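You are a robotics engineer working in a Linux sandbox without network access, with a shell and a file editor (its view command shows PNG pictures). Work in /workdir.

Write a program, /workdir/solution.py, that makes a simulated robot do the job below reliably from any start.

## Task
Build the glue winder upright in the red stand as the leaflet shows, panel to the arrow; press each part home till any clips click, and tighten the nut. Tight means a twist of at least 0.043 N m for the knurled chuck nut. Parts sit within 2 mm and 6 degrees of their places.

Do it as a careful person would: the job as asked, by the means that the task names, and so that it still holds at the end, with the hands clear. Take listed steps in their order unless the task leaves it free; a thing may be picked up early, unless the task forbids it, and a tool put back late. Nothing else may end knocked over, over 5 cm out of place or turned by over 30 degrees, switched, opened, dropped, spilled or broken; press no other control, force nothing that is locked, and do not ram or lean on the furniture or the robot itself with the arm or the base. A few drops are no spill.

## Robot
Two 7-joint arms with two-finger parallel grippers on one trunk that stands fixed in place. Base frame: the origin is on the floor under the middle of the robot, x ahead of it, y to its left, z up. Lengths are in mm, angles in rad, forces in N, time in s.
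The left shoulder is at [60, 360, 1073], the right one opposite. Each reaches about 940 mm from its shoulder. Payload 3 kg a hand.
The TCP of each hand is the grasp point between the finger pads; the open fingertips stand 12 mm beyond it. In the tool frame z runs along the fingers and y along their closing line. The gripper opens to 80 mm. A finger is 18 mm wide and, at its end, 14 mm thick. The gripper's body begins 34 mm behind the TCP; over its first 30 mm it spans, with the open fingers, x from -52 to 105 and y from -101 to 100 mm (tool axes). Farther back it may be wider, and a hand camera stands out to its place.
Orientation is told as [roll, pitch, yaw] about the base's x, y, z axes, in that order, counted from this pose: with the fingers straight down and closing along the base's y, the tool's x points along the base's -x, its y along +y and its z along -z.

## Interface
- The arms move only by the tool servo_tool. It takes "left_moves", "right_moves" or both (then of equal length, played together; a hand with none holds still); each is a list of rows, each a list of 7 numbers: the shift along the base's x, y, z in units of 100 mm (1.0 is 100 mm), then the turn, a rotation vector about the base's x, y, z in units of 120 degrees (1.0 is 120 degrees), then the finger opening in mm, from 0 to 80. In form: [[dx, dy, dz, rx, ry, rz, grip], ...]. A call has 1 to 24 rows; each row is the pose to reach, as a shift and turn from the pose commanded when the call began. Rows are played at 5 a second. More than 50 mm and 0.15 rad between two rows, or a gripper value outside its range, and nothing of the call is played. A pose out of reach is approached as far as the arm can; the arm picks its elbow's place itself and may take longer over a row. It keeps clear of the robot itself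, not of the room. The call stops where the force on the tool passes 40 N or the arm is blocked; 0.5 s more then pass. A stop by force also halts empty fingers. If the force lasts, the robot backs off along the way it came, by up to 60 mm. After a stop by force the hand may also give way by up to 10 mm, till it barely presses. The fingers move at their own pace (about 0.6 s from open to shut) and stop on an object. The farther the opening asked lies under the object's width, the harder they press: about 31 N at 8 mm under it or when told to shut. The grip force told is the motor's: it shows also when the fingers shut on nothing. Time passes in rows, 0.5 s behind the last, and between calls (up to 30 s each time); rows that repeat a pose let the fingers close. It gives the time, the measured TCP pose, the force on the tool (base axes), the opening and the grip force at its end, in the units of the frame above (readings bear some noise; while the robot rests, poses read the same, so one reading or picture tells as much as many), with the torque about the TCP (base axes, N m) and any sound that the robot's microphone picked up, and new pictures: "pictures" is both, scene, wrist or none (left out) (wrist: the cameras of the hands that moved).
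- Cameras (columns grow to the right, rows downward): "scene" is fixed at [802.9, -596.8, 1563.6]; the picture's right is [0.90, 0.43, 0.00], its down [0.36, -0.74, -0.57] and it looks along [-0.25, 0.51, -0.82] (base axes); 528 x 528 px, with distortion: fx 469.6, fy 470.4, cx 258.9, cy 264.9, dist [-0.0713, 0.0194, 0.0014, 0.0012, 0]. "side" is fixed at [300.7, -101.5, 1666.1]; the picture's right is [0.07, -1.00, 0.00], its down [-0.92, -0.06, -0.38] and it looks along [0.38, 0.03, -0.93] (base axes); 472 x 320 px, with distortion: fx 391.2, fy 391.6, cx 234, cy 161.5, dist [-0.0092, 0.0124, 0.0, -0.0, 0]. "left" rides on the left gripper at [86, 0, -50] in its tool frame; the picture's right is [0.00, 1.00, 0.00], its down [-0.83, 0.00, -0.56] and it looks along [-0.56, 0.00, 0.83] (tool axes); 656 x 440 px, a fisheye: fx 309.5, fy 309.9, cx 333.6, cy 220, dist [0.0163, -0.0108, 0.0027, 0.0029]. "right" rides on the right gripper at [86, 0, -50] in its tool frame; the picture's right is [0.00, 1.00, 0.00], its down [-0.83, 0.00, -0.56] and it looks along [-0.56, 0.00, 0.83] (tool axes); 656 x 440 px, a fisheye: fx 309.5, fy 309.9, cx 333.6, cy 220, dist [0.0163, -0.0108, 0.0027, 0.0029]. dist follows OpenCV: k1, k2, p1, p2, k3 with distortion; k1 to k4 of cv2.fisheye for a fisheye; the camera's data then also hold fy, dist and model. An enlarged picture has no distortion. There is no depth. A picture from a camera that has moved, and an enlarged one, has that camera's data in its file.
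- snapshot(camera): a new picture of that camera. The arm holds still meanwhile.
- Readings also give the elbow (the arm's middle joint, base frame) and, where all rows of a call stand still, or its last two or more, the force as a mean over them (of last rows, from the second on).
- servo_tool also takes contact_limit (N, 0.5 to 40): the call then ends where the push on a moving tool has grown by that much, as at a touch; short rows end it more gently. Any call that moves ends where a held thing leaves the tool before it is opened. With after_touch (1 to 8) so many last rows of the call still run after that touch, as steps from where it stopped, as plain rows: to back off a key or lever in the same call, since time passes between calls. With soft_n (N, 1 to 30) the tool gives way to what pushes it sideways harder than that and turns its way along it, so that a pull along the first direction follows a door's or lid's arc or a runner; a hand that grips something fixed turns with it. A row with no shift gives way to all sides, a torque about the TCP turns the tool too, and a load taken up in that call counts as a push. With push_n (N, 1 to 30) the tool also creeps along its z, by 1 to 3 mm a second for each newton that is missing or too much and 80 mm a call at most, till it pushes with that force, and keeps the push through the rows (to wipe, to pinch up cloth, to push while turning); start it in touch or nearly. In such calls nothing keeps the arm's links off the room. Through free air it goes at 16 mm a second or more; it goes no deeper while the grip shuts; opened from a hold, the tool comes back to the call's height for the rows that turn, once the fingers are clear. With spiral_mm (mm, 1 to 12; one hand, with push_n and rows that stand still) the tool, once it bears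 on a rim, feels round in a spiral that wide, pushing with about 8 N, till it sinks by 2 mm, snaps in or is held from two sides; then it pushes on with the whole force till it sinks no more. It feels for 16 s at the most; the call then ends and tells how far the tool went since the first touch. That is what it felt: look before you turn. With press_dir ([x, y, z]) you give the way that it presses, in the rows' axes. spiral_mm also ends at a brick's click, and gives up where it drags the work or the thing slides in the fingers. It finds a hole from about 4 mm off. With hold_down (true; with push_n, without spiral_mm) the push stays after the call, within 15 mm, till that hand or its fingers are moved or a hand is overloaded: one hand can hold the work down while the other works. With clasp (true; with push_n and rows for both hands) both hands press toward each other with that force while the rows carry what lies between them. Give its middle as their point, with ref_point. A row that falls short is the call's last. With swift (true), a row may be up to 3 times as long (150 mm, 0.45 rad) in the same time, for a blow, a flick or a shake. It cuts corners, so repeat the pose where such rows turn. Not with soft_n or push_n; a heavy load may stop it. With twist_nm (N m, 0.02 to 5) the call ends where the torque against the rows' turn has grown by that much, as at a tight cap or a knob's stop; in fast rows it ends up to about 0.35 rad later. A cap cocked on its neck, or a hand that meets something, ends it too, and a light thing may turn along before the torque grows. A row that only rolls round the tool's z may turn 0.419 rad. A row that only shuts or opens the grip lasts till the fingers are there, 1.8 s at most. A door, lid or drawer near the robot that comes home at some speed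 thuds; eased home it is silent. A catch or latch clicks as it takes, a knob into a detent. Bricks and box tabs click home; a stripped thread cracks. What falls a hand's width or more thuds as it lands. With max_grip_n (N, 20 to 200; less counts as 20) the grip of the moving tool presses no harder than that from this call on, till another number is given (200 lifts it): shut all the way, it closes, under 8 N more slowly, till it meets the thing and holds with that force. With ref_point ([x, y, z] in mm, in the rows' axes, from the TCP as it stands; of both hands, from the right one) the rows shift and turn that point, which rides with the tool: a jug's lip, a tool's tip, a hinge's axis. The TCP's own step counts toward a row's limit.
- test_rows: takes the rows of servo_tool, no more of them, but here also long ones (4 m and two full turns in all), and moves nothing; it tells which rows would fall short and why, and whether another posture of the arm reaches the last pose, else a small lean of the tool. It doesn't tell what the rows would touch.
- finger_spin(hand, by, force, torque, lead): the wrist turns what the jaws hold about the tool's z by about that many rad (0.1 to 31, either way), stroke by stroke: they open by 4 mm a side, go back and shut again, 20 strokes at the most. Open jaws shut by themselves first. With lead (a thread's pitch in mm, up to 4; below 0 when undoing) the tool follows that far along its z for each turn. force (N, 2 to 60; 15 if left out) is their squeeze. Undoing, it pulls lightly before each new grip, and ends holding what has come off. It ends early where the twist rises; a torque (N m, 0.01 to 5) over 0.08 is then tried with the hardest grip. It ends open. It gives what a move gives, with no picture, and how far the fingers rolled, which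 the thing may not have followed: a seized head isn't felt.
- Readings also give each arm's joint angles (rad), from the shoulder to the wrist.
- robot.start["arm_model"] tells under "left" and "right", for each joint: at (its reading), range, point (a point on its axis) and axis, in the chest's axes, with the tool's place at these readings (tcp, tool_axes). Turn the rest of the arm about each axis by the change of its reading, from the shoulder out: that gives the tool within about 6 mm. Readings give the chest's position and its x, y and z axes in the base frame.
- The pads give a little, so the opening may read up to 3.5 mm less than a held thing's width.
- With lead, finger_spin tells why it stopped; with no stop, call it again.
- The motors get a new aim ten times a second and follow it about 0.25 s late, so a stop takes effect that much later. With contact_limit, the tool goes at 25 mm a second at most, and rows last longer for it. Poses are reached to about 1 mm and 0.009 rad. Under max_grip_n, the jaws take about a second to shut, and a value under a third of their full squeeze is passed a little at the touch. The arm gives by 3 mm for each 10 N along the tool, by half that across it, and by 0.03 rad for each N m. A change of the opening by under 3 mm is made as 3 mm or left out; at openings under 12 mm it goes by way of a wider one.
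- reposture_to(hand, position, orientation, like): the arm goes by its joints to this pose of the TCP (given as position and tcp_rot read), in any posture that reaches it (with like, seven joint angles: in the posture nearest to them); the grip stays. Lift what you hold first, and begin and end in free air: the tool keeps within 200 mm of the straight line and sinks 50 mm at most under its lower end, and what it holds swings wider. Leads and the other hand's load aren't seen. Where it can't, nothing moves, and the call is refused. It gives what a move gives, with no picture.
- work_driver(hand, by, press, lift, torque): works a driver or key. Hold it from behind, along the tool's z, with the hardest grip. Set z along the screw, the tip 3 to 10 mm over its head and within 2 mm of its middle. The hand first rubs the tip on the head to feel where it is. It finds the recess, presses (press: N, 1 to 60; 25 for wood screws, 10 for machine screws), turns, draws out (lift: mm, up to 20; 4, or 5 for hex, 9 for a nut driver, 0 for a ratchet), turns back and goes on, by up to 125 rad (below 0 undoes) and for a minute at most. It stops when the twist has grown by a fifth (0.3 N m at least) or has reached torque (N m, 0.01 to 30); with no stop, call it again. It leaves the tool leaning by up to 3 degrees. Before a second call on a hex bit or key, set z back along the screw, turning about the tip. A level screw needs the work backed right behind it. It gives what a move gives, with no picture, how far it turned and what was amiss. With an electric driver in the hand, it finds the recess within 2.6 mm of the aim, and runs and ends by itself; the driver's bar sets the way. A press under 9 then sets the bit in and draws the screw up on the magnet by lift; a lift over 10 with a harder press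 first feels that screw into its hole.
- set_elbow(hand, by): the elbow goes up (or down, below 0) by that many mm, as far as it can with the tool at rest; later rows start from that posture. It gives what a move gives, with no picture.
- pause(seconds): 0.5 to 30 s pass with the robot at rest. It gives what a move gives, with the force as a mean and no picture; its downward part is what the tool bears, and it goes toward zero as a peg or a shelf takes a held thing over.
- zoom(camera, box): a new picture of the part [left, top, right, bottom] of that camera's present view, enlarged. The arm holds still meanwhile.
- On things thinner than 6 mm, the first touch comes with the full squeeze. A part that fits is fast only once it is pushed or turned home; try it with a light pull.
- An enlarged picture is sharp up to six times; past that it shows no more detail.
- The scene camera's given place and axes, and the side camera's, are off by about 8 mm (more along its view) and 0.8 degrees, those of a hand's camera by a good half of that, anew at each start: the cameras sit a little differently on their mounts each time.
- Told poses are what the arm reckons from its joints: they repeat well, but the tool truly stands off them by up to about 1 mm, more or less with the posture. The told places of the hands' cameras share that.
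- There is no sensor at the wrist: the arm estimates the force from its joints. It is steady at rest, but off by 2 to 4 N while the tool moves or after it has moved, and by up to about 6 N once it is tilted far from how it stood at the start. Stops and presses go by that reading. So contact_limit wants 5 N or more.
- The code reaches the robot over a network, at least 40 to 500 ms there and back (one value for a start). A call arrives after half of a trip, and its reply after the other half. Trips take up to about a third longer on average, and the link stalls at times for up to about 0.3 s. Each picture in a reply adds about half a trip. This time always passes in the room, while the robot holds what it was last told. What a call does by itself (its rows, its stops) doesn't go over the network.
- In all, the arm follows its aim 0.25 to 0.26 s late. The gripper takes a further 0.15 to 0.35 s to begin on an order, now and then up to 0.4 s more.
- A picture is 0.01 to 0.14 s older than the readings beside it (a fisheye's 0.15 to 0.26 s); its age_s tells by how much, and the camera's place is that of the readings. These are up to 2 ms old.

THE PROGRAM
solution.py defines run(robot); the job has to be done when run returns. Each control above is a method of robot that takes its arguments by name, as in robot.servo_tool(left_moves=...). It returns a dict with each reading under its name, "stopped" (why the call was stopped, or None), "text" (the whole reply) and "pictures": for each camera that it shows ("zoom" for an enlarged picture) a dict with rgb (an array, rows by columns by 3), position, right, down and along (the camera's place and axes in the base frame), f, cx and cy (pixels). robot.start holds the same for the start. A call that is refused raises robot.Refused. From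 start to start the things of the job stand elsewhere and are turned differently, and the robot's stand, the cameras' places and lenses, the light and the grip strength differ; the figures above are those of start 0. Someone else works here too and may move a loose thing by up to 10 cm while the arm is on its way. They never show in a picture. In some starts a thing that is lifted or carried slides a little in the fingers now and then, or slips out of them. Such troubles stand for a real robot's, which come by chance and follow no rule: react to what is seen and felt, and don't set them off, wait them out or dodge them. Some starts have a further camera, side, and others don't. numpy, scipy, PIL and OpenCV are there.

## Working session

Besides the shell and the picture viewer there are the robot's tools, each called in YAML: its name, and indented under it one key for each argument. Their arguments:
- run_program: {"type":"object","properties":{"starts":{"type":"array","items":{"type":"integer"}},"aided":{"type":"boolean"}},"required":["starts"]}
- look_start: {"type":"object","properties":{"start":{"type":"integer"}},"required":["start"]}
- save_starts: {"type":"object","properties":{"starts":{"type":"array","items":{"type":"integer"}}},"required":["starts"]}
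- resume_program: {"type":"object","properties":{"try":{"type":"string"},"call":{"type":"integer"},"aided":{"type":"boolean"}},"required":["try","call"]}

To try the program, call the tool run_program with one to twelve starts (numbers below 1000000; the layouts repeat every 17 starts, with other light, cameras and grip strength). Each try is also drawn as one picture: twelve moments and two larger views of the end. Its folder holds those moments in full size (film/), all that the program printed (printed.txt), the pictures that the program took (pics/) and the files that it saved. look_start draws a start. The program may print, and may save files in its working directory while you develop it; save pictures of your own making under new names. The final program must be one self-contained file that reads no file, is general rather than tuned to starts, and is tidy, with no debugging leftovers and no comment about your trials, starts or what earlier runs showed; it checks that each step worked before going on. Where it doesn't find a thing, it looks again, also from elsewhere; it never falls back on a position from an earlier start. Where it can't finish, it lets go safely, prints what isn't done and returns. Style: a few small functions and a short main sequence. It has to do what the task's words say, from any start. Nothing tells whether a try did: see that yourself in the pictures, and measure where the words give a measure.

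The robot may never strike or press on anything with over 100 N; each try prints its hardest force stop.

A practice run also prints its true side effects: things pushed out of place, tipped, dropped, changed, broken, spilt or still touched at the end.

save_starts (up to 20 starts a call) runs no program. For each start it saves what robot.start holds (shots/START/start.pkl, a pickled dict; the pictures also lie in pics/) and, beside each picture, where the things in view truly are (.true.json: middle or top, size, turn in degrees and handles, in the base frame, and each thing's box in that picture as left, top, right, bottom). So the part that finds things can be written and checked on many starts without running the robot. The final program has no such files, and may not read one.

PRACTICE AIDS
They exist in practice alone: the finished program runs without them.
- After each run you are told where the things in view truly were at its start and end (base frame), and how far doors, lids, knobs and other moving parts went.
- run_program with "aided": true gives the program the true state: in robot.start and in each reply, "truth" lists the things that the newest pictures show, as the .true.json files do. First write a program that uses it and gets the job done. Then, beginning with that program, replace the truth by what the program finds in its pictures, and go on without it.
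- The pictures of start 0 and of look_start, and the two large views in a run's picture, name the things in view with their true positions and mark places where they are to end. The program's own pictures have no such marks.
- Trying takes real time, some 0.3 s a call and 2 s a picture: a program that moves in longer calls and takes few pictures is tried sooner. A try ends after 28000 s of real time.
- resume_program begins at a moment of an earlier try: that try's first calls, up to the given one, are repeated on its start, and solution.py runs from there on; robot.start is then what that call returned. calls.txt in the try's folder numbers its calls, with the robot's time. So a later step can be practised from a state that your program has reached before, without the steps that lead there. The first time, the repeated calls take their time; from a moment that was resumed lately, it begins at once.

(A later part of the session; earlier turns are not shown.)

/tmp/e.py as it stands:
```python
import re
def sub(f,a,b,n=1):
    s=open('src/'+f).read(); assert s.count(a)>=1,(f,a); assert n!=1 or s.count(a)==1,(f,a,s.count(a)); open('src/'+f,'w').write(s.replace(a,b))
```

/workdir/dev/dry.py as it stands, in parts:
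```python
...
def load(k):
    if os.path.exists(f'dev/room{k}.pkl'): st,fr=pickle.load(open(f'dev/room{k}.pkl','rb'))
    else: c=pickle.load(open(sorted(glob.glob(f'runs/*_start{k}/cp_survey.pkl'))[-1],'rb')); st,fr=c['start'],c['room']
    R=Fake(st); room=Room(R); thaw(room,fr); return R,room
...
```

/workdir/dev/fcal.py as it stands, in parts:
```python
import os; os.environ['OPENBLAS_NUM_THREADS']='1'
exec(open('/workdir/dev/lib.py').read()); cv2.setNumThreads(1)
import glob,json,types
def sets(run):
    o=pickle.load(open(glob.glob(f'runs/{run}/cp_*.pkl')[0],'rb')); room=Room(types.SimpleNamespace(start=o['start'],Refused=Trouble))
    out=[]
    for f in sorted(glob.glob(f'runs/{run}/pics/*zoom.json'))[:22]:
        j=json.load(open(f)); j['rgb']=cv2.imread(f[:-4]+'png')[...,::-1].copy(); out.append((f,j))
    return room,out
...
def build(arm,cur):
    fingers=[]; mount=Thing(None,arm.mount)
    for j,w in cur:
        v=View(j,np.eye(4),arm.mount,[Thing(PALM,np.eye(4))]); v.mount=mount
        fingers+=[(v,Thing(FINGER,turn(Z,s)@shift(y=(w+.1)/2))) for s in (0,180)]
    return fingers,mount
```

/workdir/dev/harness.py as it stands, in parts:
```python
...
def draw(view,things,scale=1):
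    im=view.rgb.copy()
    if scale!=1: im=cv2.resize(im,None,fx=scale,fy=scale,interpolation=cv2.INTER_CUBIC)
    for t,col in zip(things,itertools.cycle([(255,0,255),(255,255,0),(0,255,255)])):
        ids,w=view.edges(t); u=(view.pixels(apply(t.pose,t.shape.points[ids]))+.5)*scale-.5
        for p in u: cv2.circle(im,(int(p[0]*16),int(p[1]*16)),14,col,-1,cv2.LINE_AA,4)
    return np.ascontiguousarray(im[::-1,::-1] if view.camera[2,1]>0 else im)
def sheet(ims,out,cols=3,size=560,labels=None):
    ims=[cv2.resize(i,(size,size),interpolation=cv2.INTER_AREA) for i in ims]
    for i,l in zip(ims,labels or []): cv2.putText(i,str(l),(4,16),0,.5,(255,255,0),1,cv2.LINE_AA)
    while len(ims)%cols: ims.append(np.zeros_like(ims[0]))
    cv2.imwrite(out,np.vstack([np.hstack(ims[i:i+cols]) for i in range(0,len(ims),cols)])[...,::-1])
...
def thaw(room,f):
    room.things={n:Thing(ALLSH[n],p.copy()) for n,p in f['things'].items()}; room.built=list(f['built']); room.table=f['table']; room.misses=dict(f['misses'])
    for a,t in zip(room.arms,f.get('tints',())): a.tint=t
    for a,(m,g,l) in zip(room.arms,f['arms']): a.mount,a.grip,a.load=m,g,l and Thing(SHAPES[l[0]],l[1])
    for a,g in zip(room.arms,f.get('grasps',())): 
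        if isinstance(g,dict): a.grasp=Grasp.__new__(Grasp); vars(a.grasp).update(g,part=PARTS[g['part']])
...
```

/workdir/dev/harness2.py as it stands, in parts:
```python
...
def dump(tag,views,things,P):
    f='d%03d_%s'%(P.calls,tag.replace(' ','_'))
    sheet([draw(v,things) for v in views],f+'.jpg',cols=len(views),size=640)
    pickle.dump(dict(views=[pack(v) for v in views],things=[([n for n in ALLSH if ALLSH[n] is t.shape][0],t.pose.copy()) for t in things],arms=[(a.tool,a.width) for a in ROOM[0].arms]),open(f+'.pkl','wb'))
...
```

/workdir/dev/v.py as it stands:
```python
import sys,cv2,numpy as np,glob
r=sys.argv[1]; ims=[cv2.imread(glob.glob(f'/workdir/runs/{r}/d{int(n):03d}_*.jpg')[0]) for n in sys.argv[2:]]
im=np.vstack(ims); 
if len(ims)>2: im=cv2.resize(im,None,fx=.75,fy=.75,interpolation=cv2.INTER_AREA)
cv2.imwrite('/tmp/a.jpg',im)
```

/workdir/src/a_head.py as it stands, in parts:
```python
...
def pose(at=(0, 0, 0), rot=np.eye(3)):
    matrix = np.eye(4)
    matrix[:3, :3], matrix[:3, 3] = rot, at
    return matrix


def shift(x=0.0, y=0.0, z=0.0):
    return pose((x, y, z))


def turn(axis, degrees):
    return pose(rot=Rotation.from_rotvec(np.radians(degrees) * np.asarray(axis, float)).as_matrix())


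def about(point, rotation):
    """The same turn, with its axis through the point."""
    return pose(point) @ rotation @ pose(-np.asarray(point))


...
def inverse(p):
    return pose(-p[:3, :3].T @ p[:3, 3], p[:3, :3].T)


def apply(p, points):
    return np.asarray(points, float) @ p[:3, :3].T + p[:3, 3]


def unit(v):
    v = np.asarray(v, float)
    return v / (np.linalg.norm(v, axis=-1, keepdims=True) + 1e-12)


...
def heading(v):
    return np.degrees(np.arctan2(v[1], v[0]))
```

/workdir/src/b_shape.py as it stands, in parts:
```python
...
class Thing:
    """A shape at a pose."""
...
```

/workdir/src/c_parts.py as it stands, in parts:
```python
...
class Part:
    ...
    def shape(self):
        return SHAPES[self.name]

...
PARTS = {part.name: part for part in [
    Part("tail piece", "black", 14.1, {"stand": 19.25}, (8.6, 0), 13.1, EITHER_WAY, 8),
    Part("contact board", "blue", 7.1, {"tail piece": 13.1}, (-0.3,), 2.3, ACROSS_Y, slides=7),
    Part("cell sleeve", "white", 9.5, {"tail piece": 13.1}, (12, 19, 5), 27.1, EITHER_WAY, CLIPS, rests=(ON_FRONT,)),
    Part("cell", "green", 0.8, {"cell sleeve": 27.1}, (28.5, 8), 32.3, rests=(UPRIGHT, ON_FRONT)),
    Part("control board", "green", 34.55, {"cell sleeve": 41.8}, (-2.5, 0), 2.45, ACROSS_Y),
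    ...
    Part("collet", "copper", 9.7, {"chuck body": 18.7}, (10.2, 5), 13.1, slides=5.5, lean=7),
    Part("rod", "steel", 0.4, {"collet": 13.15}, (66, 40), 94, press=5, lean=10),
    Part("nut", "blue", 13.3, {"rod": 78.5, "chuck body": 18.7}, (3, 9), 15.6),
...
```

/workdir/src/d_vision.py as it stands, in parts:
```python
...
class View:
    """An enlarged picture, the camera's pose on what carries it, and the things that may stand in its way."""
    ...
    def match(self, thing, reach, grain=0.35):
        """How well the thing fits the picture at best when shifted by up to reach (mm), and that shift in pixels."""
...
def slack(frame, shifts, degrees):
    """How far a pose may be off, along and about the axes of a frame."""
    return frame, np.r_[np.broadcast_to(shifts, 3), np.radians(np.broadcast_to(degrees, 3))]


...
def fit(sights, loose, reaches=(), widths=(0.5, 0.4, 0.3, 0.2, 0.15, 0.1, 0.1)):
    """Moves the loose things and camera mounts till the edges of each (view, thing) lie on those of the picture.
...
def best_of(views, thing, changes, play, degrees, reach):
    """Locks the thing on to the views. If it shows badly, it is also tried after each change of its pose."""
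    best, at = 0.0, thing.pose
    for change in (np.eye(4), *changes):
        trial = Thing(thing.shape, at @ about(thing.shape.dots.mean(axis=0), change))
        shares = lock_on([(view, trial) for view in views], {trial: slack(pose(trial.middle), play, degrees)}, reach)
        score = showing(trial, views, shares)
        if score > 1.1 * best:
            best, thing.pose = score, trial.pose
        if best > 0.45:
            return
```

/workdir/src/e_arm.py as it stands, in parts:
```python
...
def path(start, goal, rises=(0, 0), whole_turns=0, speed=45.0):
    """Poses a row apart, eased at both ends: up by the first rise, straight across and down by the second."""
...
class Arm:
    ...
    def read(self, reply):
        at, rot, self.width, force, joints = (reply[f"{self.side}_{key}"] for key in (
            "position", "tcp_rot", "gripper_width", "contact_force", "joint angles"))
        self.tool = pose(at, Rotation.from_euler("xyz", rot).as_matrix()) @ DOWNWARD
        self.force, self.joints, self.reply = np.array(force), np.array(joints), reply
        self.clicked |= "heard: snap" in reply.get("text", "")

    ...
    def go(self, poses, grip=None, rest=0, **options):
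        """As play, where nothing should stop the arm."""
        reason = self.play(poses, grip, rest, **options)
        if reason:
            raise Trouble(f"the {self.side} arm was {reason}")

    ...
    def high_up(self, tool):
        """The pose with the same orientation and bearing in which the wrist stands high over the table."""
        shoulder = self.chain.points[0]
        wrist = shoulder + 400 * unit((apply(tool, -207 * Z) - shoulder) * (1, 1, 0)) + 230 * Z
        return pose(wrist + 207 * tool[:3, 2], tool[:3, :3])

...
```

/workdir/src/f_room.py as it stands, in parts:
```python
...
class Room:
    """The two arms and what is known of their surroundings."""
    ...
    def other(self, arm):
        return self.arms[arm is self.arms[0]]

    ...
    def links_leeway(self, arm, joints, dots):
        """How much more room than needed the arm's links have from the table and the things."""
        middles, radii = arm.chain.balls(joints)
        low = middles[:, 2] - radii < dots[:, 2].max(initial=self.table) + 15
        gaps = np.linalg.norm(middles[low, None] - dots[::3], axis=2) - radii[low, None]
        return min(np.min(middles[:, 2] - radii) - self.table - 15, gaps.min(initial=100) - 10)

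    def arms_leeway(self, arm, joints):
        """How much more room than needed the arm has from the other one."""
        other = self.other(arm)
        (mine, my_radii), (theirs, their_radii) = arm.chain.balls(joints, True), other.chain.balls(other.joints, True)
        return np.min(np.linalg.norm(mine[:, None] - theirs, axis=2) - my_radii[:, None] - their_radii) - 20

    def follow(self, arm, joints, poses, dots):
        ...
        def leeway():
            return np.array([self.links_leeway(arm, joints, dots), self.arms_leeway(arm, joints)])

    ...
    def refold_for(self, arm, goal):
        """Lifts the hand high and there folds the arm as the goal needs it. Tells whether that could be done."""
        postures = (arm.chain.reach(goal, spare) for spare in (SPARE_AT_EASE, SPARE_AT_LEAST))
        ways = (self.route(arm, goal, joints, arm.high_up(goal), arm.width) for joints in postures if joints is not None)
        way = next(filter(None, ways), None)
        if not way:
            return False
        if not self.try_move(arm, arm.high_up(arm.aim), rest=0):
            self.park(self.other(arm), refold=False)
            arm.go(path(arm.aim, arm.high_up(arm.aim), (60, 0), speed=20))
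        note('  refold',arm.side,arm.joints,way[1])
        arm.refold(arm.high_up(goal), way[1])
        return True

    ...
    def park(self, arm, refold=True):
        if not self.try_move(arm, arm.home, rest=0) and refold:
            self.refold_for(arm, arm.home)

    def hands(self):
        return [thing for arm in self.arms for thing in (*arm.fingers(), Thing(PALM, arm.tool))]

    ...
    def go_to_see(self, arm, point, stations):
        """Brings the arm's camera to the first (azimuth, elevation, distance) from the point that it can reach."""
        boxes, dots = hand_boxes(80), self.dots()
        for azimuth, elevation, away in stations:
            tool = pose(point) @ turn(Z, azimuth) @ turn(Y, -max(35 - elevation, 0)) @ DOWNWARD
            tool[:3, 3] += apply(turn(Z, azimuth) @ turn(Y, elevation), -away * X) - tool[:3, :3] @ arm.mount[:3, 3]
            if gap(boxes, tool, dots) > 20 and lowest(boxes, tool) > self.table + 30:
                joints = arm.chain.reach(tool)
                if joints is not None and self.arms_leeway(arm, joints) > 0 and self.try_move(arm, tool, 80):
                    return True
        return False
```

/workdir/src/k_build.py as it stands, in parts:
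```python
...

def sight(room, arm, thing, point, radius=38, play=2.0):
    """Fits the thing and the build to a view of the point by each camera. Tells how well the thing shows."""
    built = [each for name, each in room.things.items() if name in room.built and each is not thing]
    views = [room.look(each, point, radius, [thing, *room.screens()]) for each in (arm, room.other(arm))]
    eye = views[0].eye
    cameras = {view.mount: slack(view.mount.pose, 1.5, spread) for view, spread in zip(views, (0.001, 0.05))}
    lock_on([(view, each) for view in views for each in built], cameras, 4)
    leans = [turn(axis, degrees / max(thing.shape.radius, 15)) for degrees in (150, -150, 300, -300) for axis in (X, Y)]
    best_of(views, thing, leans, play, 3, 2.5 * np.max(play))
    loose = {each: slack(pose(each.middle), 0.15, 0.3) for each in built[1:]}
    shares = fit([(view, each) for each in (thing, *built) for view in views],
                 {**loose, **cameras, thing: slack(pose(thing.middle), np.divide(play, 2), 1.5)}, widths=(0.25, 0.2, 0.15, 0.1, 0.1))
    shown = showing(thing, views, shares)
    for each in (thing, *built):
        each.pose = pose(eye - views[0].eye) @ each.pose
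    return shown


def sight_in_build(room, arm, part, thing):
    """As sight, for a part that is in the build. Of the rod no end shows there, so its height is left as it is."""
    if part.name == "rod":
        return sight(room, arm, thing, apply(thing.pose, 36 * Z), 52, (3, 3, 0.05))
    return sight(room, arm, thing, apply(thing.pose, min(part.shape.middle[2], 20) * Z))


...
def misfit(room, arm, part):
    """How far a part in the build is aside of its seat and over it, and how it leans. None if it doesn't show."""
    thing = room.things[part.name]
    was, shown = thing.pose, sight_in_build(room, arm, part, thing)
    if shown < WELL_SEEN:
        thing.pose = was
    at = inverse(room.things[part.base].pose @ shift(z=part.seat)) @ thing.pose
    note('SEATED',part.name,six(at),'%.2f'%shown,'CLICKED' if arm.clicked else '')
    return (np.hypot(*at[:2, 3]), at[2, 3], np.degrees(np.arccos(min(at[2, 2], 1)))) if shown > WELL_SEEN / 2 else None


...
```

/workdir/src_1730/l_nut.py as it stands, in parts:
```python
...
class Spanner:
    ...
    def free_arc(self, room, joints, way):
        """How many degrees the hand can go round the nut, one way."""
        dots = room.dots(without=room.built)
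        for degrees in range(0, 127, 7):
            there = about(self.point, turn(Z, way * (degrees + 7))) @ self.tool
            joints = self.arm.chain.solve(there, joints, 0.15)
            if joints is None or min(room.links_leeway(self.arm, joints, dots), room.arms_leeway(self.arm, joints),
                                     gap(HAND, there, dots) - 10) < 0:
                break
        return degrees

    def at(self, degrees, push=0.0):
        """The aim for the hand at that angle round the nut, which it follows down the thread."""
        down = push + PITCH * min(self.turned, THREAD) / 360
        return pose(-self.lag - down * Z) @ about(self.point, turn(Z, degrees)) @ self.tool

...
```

View /workdir/runs/039_start49/film/09_291s.png

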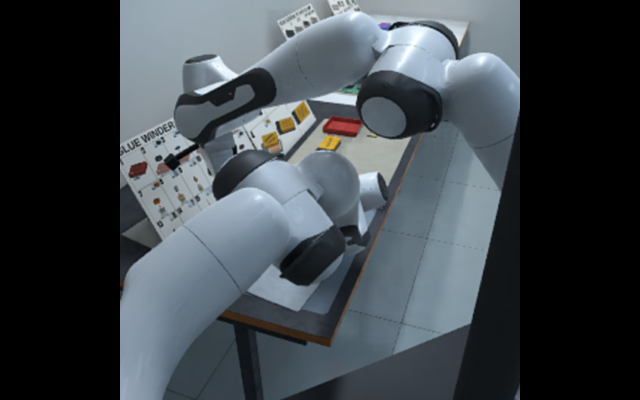

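```bash
cd /workdir; python3 - <<'E'
exec(open('/tmp/e.py').read())
sub('f_room.py','''        """How much more room than needed the arm has from the other one."""''','''        """How much more room than needed each piece of the arm has from each of the other one. None may pass over it."""''')
sub('f_room.py','''        return np.min(np.linalg.norm(mine[:, None] - theirs, axis=2) - my_radii[:, None] - their_radii) - 20
''','''        apart = mine[:, None] - theirs
        return np.minimum(np.linalg.norm(apart, axis=2) - my_radii[:, None] - their_radii - 20,
                          np.linalg.norm(apart[..., :2], axis=2) - 80).ravel()
''')
sub('f_room.py','return np.array([self.links_leeway(arm, joints, dots), self.arms_leeway(arm, joints)])','return np.r_[self.links_leeway(arm, joints, dots), self.arms_leeway(arm, joints)]')
sub('f_room.py','self.arms_leeway(arm, joints) > 0 and','self.arms_leeway(arm, joints).min() > 0 and')
sub('l_nut.py','room.arms_leeway(self.arm, joints),','room.arms_leeway(self.arm, joints).min(),')
sub('f_room.py','''            self.park(self.other(arm), refold=False)
            arm.go(path(arm.aim, arm.high_up(arm.aim), (60, 0), speed=20))
''','''            self.park(self.other(arm), refold=False)
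            if self.arms_leeway(arm, arm.joints).min() < 30:
                return False
            arm.go(path(arm.aim, arm.high_up(arm.aim), (60, 0), speed=20))
''')
E
grep -n "checkpoint chuck" runs/039_start51/log.txt; awk '/checkpoint chuck/{f=1} f' runs/039_start51/log.txt | grep -v "press gone\|turned\|^  File\|^    [a-z~]" | cut -c1-230
```

```text
317:checkpoint chuck body call 511 t None cpu 104 MB 492
checkpoint chuck body call 511 t None cpu 104 MB 492
collet right 330/0 last []
 measure collet True moved [-0.33  1.35  1.3 ] 2.6 [ 803.21 -215.38  744.38    0.      0.      1.04] low -0.78 vs truth [ 0.21  2.62 -0.05] yaw 103.0 tilt 0.0
collet right 330/0 last []
  width 5.0 of 6.3 29.9
 sight 525 moved [ 0.17 -0.01 -0.83 -1.05 -0.16 -0.06] build [ 0.65 -0.65 -0.18] in stand [ -0.55  -0.46 144.14  -1.5   -1.29  90.15] last [  0.18  -0.53 118.14   0.13  -0.8   -0.  ] 0.53
 sight 528 moved [ 0.11 -0.02 -0.27  1.56  0.79 -0.15] build [-0.21  0.21 -0.83] in stand [ -0.44  -0.68 140.11   0.17   0.51  90.  ] last [  0.14  -0.55 118.17   0.14  -0.74  -0.01] 0.60
  peck chuck body [ 0.05  0.26 15.64 -0.09  0.27 90.  ] h -3.06 [0.5 0.  0.6]
   press from 3.64
 sight 539 moved [-0.66  0.31  0.5   2.57  0.67 -0.  ] build [ 0.23 -0.5   1.38] in stand [ -0.49  -0.66 128.04   1.03   2.02  89.97] last [  0.3   -0.61 118.18   0.26  -0.67  -0.02] 0.44
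SEATED collet [-0.68 -0.01  0.17  1.35  2.75 89.98] 0.44 
TRUTH nose [  1.8  -1.2 112.6]/0 chuc [  1.8  -1.3 127.6]/0 coll [  1.8  -1.3 134.6]/0
checkpoint collet call 539 t None cpu 109 MB 492
rod right 30/0 last []
 measure rod True moved [0.51 1.37 4.94] 1.7 [802.7  -85.74 749.76   0.     0.    -4.67] low 4.61 vs truth [-1.3   2.25  4.86] yaw -45.0 tilt 1.0
rod right 30/0 last []
  width 1.4 of 1.9 29.9
 sight 553 moved [-1.14 -0.5  -1.32 -0.47  0.66  0.25] build [-0.36  0.03 -0.16] in stand [ -0.02  -1.39 147.72  -0.66   2.63  30.45] last [ -0.39  -0.71 128.04  -0.62   1.99  -0.01] 0.61
 sight 556 moved [-0.03  0.01 -0.86 -0.05  0.15  0.23] build [-0.07  0.29  0.04] in stand [  0.03  -0.94 142.99  -0.45   2.32  30.69] last [ -0.34  -0.76 128.02  -0.61   2.    -0.01] 0.61
  peck collet [ 0.28  0.41 10.09  0.21 -0.01 30.77] h -3.06 [ 0.3 -1.2 -0.1]
   press from 3.78
 sight 566 moved [ 0.34 -0.62  1.25  0.71  5.01 -0.95] build [-0.08 -0.42  1.02] in stand [  0.06  -0.57 131.2   -0.51   7.19  29.73] last [ -0.32  -0.74 128.01  -0.61   2.    -0.01] 0.59
SEATED rod [ 0.26  0.14  2.81 -0.43  5.08 29.75] 0.59 
 sight 583 moved [-0.07  3.43 -0.3   3.51  0.39 -0.21] build [-0.37  0.17 -0.4 ] in stand [ -1.36   2.52 126.76   2.8    8.47  29.29] last [ -0.33  -0.67 128.08  -0.63   2.01  -0.01] 0.38
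SEATED rod [-0.98  3.21 -1.71  2.91  6.34 29.38] 0.38 
 sight 596 moved [ 0.09  0.27 -0.07  0.55  0.21 -0.97] build [ 0.15  0.25 -0.12] in stand [ -1.36   2.52 126.82   3.22   8.84  28.28] last [ -0.29  -0.8  128.04  -0.58   2.05  -0.01] 0.38
SEATED rod [-1.02  3.33 -1.62  3.27  6.69 28.38] 0.38 
TROUBLE Traceback (most recent call last):
<run_path>.Trouble: the rod isn't in its place

 sight 606 moved [-1.01 -0.73  0.27 -0.29  7.16  0.3 ] build [-0.2  -0.52 -0.2 ] in stand [ -1.51  -1.01 128.95  -0.87   9.21   0.26] last [ -0.32  -0.84 128.09  -0.57   2.08  -0.01] 0.53
 sight 608 moved [ 0.04  0.12 -0.04 -0.02  0.04  0.35] build [ 0.04  0.05 -0.04] in stand [ -1.47  -0.96 128.95  -0.85   9.25   0.6 ] last [ -0.36  -0.88 128.1   -0.56   2.12  -0.02] 0.53
SEATED rod [-1.14 -0.09  0.41 -0.31  7.13  0.65] 0.53 
TRUTH chuc [  0.9  -0.5 127.5]/0 coll [  1.6  -1.3 134.5]/7 rod [  8.   -0.7 174.5]/10
checkpoint rod call 608 t None cpu 124 MB 492
nut right 300/40 last []
 measure nut True moved [0.08 0.38 0.76] 2.2 [ 627.58 -274.1   738.96    0.     -0.      5.07] low -1.19 vs truth [-0.42  1.9  -1.24] yaw -78.0 tilt 0.0
nut right 300/40 last []
  width 14.5 of 15.9 29.6
 sight 626 moved [-0.29  0.21  1.65 -1.15  0.06  0.02] build [0.63 0.23 0.43] in stand [  12.93   -0.56  236.86  -10.84    5.99 -119.17] last [ -1.52  -1.21 128.97  -1.14   9.33   0.09] 0.51
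 sight 629 moved [-0.32  0.23  0.27  0.63  1.05  0.36] build [ 0.35 -0.14 -0.43] in stand [  12.1     1.28  209.83   -8.85    4.45 -119.01] last [ -1.55  -1.42 128.98  -1.28   9.36   0.1 ] 0.60
  peck rod [  -0.     -0.96   75.12   -0.15   -0.38 -119.53] h -3.38 [-1.   0.6  1.5]
 sight 636 moved [ 0.37 -0.03 -0.47  0.69 -1.01 -0.48] build [-0.14  0.03  0.37] in stand [  -0.48   -0.92  138.87   -0.32   -1.47 -119.46] last [ -1.58  -1.17 128.98  -1.24   9.37   0.1 ] 0.59
  peck chuck body [  -0.39   -0.36   15.68    0.51   -0.15 -119.47] h -3.02 [-0.1 -0.9  2.6]
   press from 2.38
 sight 646 moved [-0.38  0.67  0.16 -1.06 -0.76 -2.58] build [ 0.06 -0.13 -0.04] in stand [  -0.49   -1.56  131.31   -0.36    0.28 -122.11] last [ -1.71  -1.14 129.    -1.21   9.35   0.1 ] 0.59
SEATED nut [  -0.     -0.12    0.09   -0.84    0.58 -122.08] 0.59 
TRUTH coll [  1.   -1.9 134.2]/3 rod [  3.1  -1.3 175.2]/5 nut [  1.   -1.9 139.2]/0
checkpoint nut call 646 t None cpu 132 MB 492
 sight 651 moved [-1.94  0.43  0.18 -1.86  3.57 -0.97] build [-1.63  0.36 -0.1 ] in stand [ -0.75  -1.61 131.49  -2.98   2.65  44.04] last [ -0.75  -1.61 131.49  -2.98   2.65  44.04] 0.48
SEATED nut [-0.25 -0.12  0.24 -2.72  2.99 44.08] 0.48 
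  spanner right 330/40 4.0 120 0.0
 sight 713 moved [ 1.22 -0.08 -0.32 -2.99  3.57 -0.04] build [ 0.21 -0.45 -0.43] in stand [ -0.04  -0.52 129.12  -4.05   2.21  44.96] last [ -0.04  -0.52 129.12  -4.05   2.21  44.96] 0.42
SEATED nut [ 0.39  0.96 -2.18 -3.79  2.55 45.01] 0.42 
TRUTH coll [  2.6  -0.1 134.7]/4 rod [  2.    4.7 174.7]/6 nut [  1.9   0.6 136.7]/1
checkpoint tighten call 713 t None cpu 137 MB 492
 sight 719 moved [ 5.41  2.84 -0.21 -2.21  0.4   0.08] build [ 1.23  0.34 -0.1 ] in stand [  0.77   3.24 128.01  -2.07  -0.49  45.1 ] last [  0.07  -0.72 129.07  -3.86   2.08  44.96] 0.30
  rod stands [667.28 -59.99 868.18  -2.21   0.4    0.08]
  width 1.3 of 1.9 29.7
 sight 725 moved [-0.32 -0.05  0.25  0.17 -0.32 -0.01] build [-0.2  -0.03  0.26] in stand [  0.77   3.22 128.    -2.01  -0.57  45.12] last [ -0.05  -0.69 128.99  -3.74   1.91  44.97] 0.26
 sight 735 moved [ 2.9   2.86  0.23 -1.12  0.78 -0.08] build [-0.18  0.03  0.31] in stand [ -0.36   3.01 127.43  -0.72   0.23  45.26] last [ -0.17  -0.79 128.97  -3.74   1.9   44.97] 0.31
  rod stands [665.95 -59.35 868.17  -0.73   0.55   0.23]
TRUTH coll [  0.1  -1.7 134.2]/3 rod [  0.9   1.8 174.3]/5 nut [  0.9  -1.  136.2]/0
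checkpoint stand_rod call 735 t None cpu 143 MB 492
TRUTH coll [  0.1  -1.7 134.2]/3 rod [  0.9   1.8 174.3]/5 nut [  0.9  -1.  136.2]/0
checkpoint withdraw call 741 t 1335.3 cpu 143 MB 492
```

```bash
cd /workdir; python3 dev/v.py 039_start51 719 735; cp /tmp/a.jpg /tmp/b.jpg; python3 dev/v.py 039_start51 566 583
```

```text
(no output)
```

View /tmp/b.jpg

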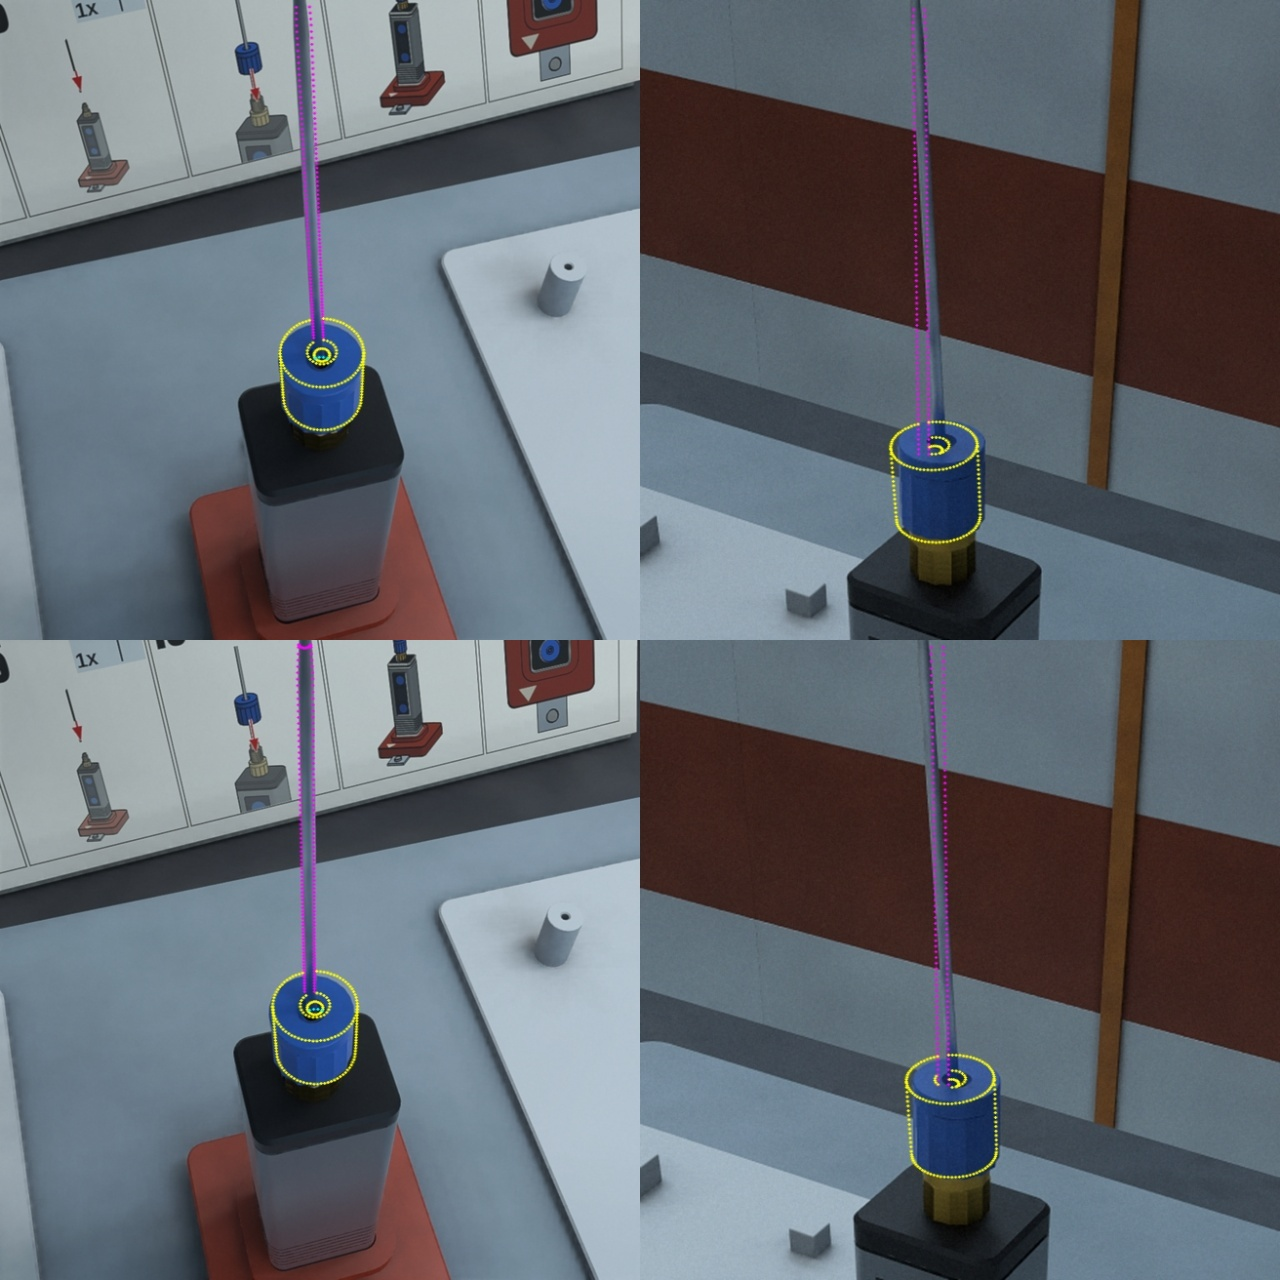

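View /tmp/a.jpg

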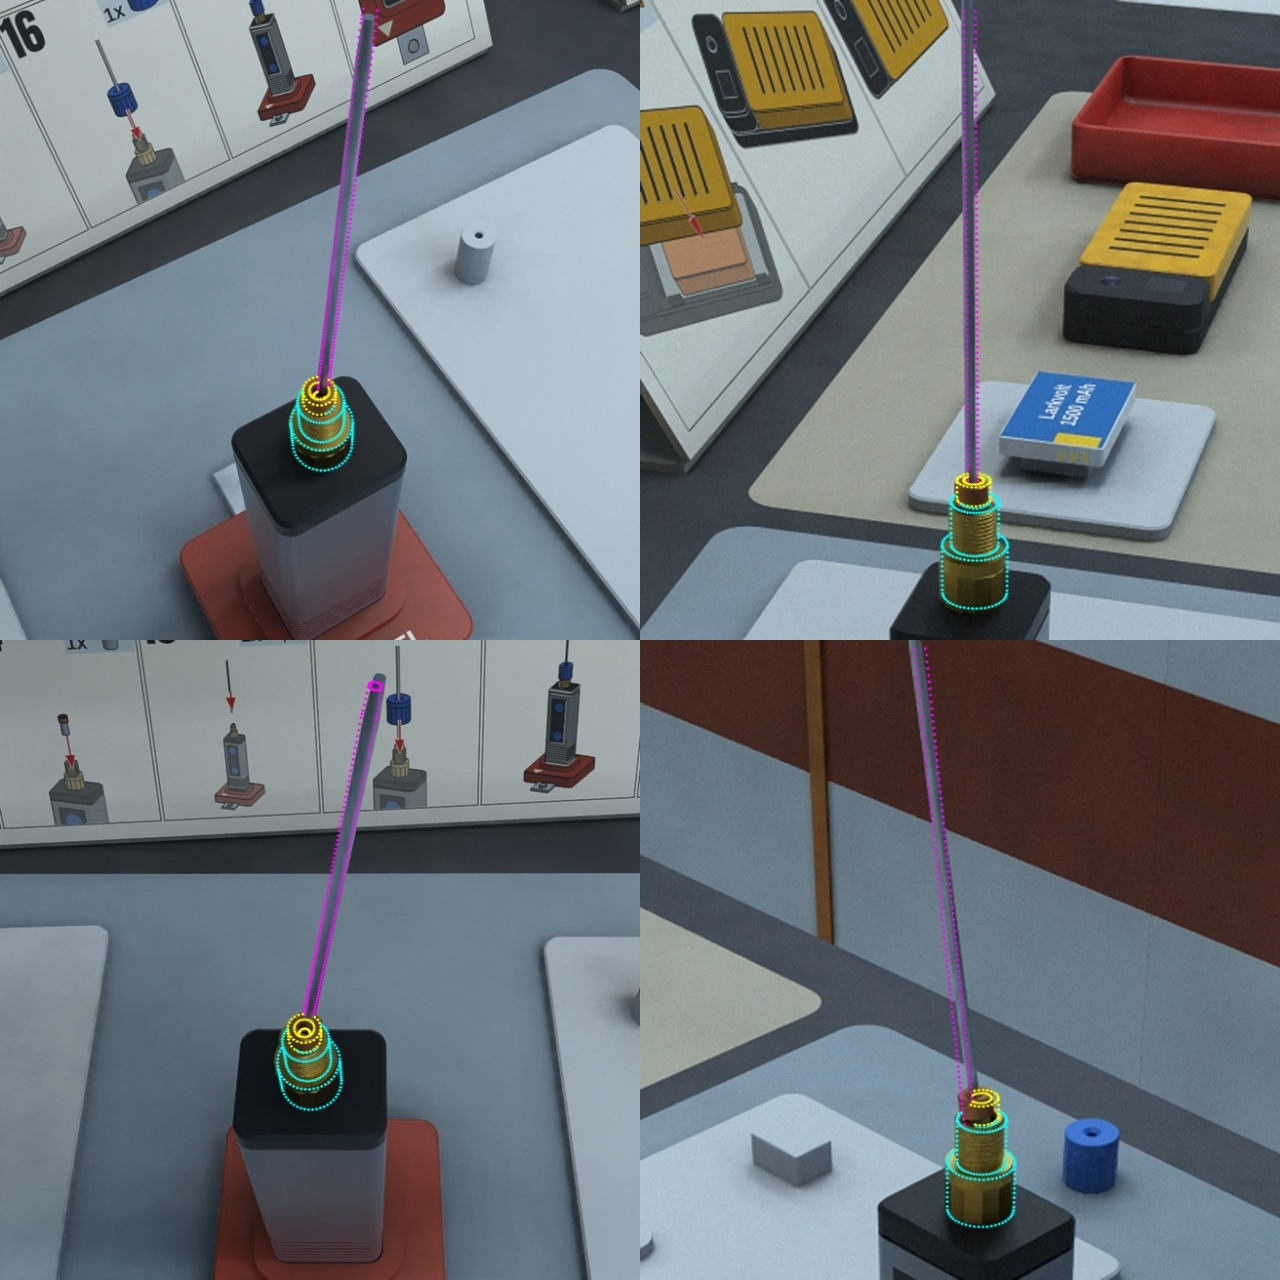

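```bash
cd /workdir; python3 - <<'E'
exec(open('/tmp/e.py').read())
sub('d_vision.py','''            best, thing.pose = score, trial.pose
        if best > 0.45:
            return
''','''            best, thing.pose = score, trial.pose
        if best > 0.45:
            return


def swing_on(views, thing, pivot):
    """Leans the thing about the pivot till it fits the first view, then along that one's sight till it fits the second."""
    sight_line = views[0].eye - pivot
    for view in views:
        axis = unit(sight_line * (1, 1, 0) if view is views[0] else np.cross(sight_line, thing.pose[:3, 2]))
        trials = [Thing(thing.shape, about(pivot, turn(axis, degrees)) @ thing.pose) for degrees in np.arange(-15, 15.1, 0.5)]
        thing.pose = max(trials, key=lambda trial: view.match(trial, 1.2, 0.25)[0]).pose
    fit([(view, thing) for view in views], {thing: slack(pose(pivot), (1, 1, 0.05), 0.3)}, (1.2,), (0.2, 0.15))
''')
sub('k_build.py','def sight(room, arm, thing, point, radius=38, play=2.0):','def sight(room, arm, thing, point, radius=38, play=2.0, pivot=None):')
sub('k_build.py','''    leans = [turn(axis, degrees / max(thing.shape.radius, 15)) for degrees in (150, -150, 300, -300) for axis in (X, Y)]
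    best_of(views, thing, leans, play, 3, 2.5 * np.max(play))
''','''    if pivot is None:
        leans = [turn(axis, degrees / max(thing.shape.radius, 15)) for degrees in (150, -150, 300, -300) for axis in (X, Y)]
        best_of(views, thing, leans, play, 3, 2.5 * play)
    else:
        swing_on(views, thing, pivot)
''')
sub('k_build.py','''    """As sight, for a part that is in the build. Of the rod no end shows there, so its height is left as it is."""
    if part.name == "rod":
        return sight(room, arm, thing, apply(thing.pose, 36 * Z), 52, (3, 3, 0.05))
''','''    """As sight, for a part that is in the build. The rod sinks to the bottom by itself, but may lean any way."""
    if part.name == "rod":
        foot = apply(room.things["chuck body"].pose, (PARTS["collet"].seat + part.seat) * Z)
        thing.pose = pose(foot) @ turn(Z, heading(thing.pose[:3, 0]))
        return sight(room, arm, thing, foot + 36 * Z, 52, (1, 1, 0.05), pivot=foot + 9 * Z)
''')
sub('k_build.py','return (np.hypot(*at[:2, 3]), at[2, 3],','return (np.hypot(*apply(at, 6 * Z)[:2]), at[2, 3],')
sub('c_parts.py','press=5, lean=10)','press=5, lean=15)')
E
cat > dev/rodtest.py <<'E'
import os; os.environ['OPENBLAS_NUM_THREADS']='1'
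exec(open('/workdir/dev/lib.py').read()); cv2.setNumThreads(1)
import glob,types,re
ims=[];labels=[]
for run in sys.argv[1:]:
    cps={os.path.basename(f)[3:-4]:pickle.load(open(f,'rb')) for f in glob.glob(f'runs/{run}/cp_*.pkl')}
    if 'collet' not in cps: continue
    log=open(f'runs/{run}/log.txt').read()
    print(run,[l[l.index('rod'):][:30] for l in log.split('\n') if l.startswith('TRUTH') and 'rod' in l])
    for f in sorted(glob.glob(f'runs/{run}/d*_s.pkl')):
        n=int(os.path.basename(f)[1:-6]); d=pickle.load(open(f,'rb'))
        if d['things'][0][0]!='rod': continue
        c=cps['tighten'] if 'tighten' in cps and n>cps['tighten']['calls'] else cps['collet']
        room=Room(types.SimpleNamespace(start=c['start'],Refused=Trouble)); thaw(room,c['room'])
        old=d['things'][0][1]
        if old[2,3]-room.things['collet'].pose[2,3]>6: continue
        if 'nut' in room.built: room.things['nut'].pose=room.things['chuck body'].pose@shift(z=11.1)
        for a,(t,w) in zip(room.arms,d['arms']): a.tool,a.width=t,w
        V=[]
        def look(arm,point,radius,screens=()):
            v=[v for v in d['views'] if np.allclose(v['carrier'],arm.tool)][0]; V.append(View(v['pic'],arm.tool,arm.mount,[*room.hands(),*screens])); return V[-1]
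        room.look=look; arm=[a for a in room.arms if np.allclose(a.tool,d['views'][0]['carrier'])][0]
        th=room.things['rod']; t0=time.time(); S=room.things['stand'].pose.copy(); s=sight_in_build(room,arm,PARTS['rod'],th)
        rel=inverse(room.things['chuck body'].pose)@th.pose; back=pose((S-room.things['stand'].pose)[:3,3])
        print('  ',n,'%.2f'%s,'lean',np.degrees(th.pose[:2,2]),'%.1f'%np.degrees(np.arccos(th.pose[2,2])),'at9',apply(rel,9*Z),'old',np.degrees(old[:2,2]),'%.1fs'%(time.time()-t0))
        ims+=[draw(v,[Thing(th.shape,back@th.pose)]) for v in V]; labels+=[f'{run[-2:]} {n}']*2
pickle.dump((ims,labels),open('/tmp/rod.pkl','wb'))
sheet(ims[-12:],'/tmp/a.jpg',cols=4,size=480,labels=labels[-12:])
E
timeout 550 python3 dev/rodtest.py 038_start39 038_start40 039_start47 039_start50 039_start51
```

```text
038_start39 ['rod [  7.6   0.8 176.6]/5', 'rod [ 10.3   2.6 176.2]/4 nut ', 'rod [ 10.6  -1.8 175.1]/5 nut ', 'rod [ 12.    0.6 176.1]/1 nut ', 'rod [ 12.    0.6 176.1]/1 nut ']
   557 0.62 lean [-3.24  3.8 ] 5.0 at9 [-0.39 -0.14 19.1 ] old [-7.32  1.19] 2.0s
   567 0.55 lean [-3.46  3.86] 5.2 at9 [-0.3  -0.17 19.05] old [-3.33  3.82] 1.9s
   569 0.55 lean [-3.36  3.82] 5.1 at9 [-0.38 -0.18 19.06] old [-3.29  3.79] 1.8s
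   707 0.59 lean [-3.22 -4.5 ] 5.5 at9 [-0.49 -0.21 19.1 ] old [-1.11 -3.58] 1.9s
   713 0.38 lean [-1.61 -2.43] 2.9 at9 [-1.   -1.2  19.23] old [-2.36 -2.76] 1.8s
   719 0.60 lean [-4.71  2.68] 5.4 at9 [-0.28 -0.18 19.11] old [-2.83  3.71] 1.9s
   727 0.45 lean [-3.01  4.61] 5.5 at9 [-0.7  -1.18 19.24] old [-3.73  4.31] 1.8s
   737 0.58 lean [-0.87 -2.84] 3.0 at9 [ 0.27 -0.1  19.12] old [-0.86 -2.85] 1.9s
   743 0.47 lean [-1.04 -2.85] 3.0 at9 [ 0.22  0.54 19.05] old [-0.94 -2.88] 1.9s
   751 0.58 lean [ 0.09 -1.35] 1.4 at9 [ 0.53 -0.11 19.07] old [ 0.17 -1.4 ] 2.0s
038_start40 ['rod [ -1.1   3.5 176.2]/5', 'rod [  1.3  -2.9 176.3]/4 nut ', 'rod [  3.6  -1.7 176.4]/5 nut ', 'rod [ -0.4  -1.3 179.6]/0 nut ', 'rod [ -0.4  -1.3 179.6]/0 nut ']
   566 0.60 lean [2.46 4.85] 5.4 at9 [ 0.18  0.49 19.09] old [2.15 4.89] 1.7s
   679 0.51 lean [ 2.38 -4.12] 4.8 at9 [-0.17  0.13 19.11] old [ 0.84 -3.07] 1.9s
   686 0.45 lean [ 2.38 -4.16] 4.8 at9 [-0.16  0.52 19.07] old [ 2.36 -4.15] 1.9s
   693 0.29 lean [-12.67   6.31] 14.3 at9 [ 0.72 -0.43 19.01] old [-1.76 -1.95] 1.7s
   699 0.25 lean [-13.23   5.95] 14.7 at9 [ 0.68 -0.52 19.04] old [-1.61 -1.95] 1.6s
   706 0.51 lean [ 0.03 -0.29] 0.3 at9 [ 0.35 -0.58 19.1 ] old [ 0.05 -0.3 ] 2.0s
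039_start47 ['rod [  2.3   4.7 174.6]/10', 'rod [  0.7  -3.7 175.9]/5 nut ', 'rod [  1.7   1.7 174.7]/5 nut ', 'rod [ -0.6  -0.3 175.8]/0 nut ', 'rod [ -0.6  -0.3 175.8]/0 nut ']
   526 0.59 lean [9.38 2.  ] 9.6 at9 [ 0.27  0.57 19.16] old [6.   3.77] 1.8s
   539 0.47 lean [9.45 2.28] 9.8 at9 [-0.17 -0.56 19.12] old [9.31 2.86] 1.9s
   656 0.55 lean [ 4.98 -0.35] 5.0 at9 [ 0.07  0.26 19.01] old [ 5.02 -0.37] 1.9s
   663 0.39 lean [ 4.94 -0.34] 5.0 at9 [ 0.02  0.17 19.04] old [ 4.98 -0.35] 1.8s
   672 0.49 lean [0.16 0.12] 0.2 at9 [ 0.39  0.35 19.06] old [0.17 0.12] 1.7s
039_start50 ['rod [ -0.3   3.3 176. ]/3', 'rod [  0.1   0.5 175.7]/2 nut ', 'rod [  2.   -1.1 176.5]/5 nut ', 'rod [ -1.3  -0.9 176. ]/1 nut ', 'rod [ -1.3  -0.9 176. ]/1 nut ']
   571 0.49 lean [ 3.31 -0.41] 3.3 at9 [ 0.28  0.24 19.12] old [ 3.14 -0.41] 1.8s
   675 0.38 lean [-2.61 -3.98] 4.8 at9 [ 0.31  0.3  19.13] old [-1.7  -5.41] 1.9s
   681 0.30 lean [-2.62 -5.08] 5.7 at9 [ 0.24  0.08 19.15] old [-2.59 -5.08] 1.9s
   689 0.41 lean [-0.78 -0.08] 0.8 at9 [-0.47 -0.32 19.19] old [-0.72 -0.09] 1.9s
039_start51 ['rod [  8.   -0.7 174.5]/10', 'rod [  3.1  -1.3 175.2]/5 nut ', 'rod [  2.    4.7 174.7]/6 nut ', 'rod [  0.9   1.8 174.3]/5 nut ', 'rod [  0.9   1.8 174.3]/5 nut ']
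   566 0.59 lean [ 6.68 -3.1 ] 7.4 at9 [ 0.41  0.47 19.12] old [ 6.45 -2.97] 1.9s
   583 0.46 lean [ 7.48 -5.23] 9.2 at9 [ 0.05  0.7  19.18] old [ 5.88 -6.44] 1.8s
   596 0.47 lean [ 7.58 -5.74] 9.6 at9 [ 0.14  0.57 19.17] old [ 5.92 -7.03] 1.8s
   606 0.54 lean [ 7.2 -5.7] 9.2 at9 [-0.04 -0.24 19.39] old [ 7.18 -5.7 ] 1.9s
   608 0.54 lean [ 7.24 -5.71] 9.3 at9 [-0.03 -0.21 19.39] old [ 7.21 -5.72] 1.9s
   719 0.41 lean [3.73 4.37] 5.8 at9 [-0.07  0.15 19.  ] old [0.4  2.21] 2.0s
   725 0.32 lean [4.03 4.31] 5.9 at9 [-0.32  0.21 19.08] old [0.31 2.18] 2.0s
   735 0.39 lean [4.37 3.11] 5.4 at9 [-0.53  0.76 19.23] old [0.55 0.73] 2.0s
```

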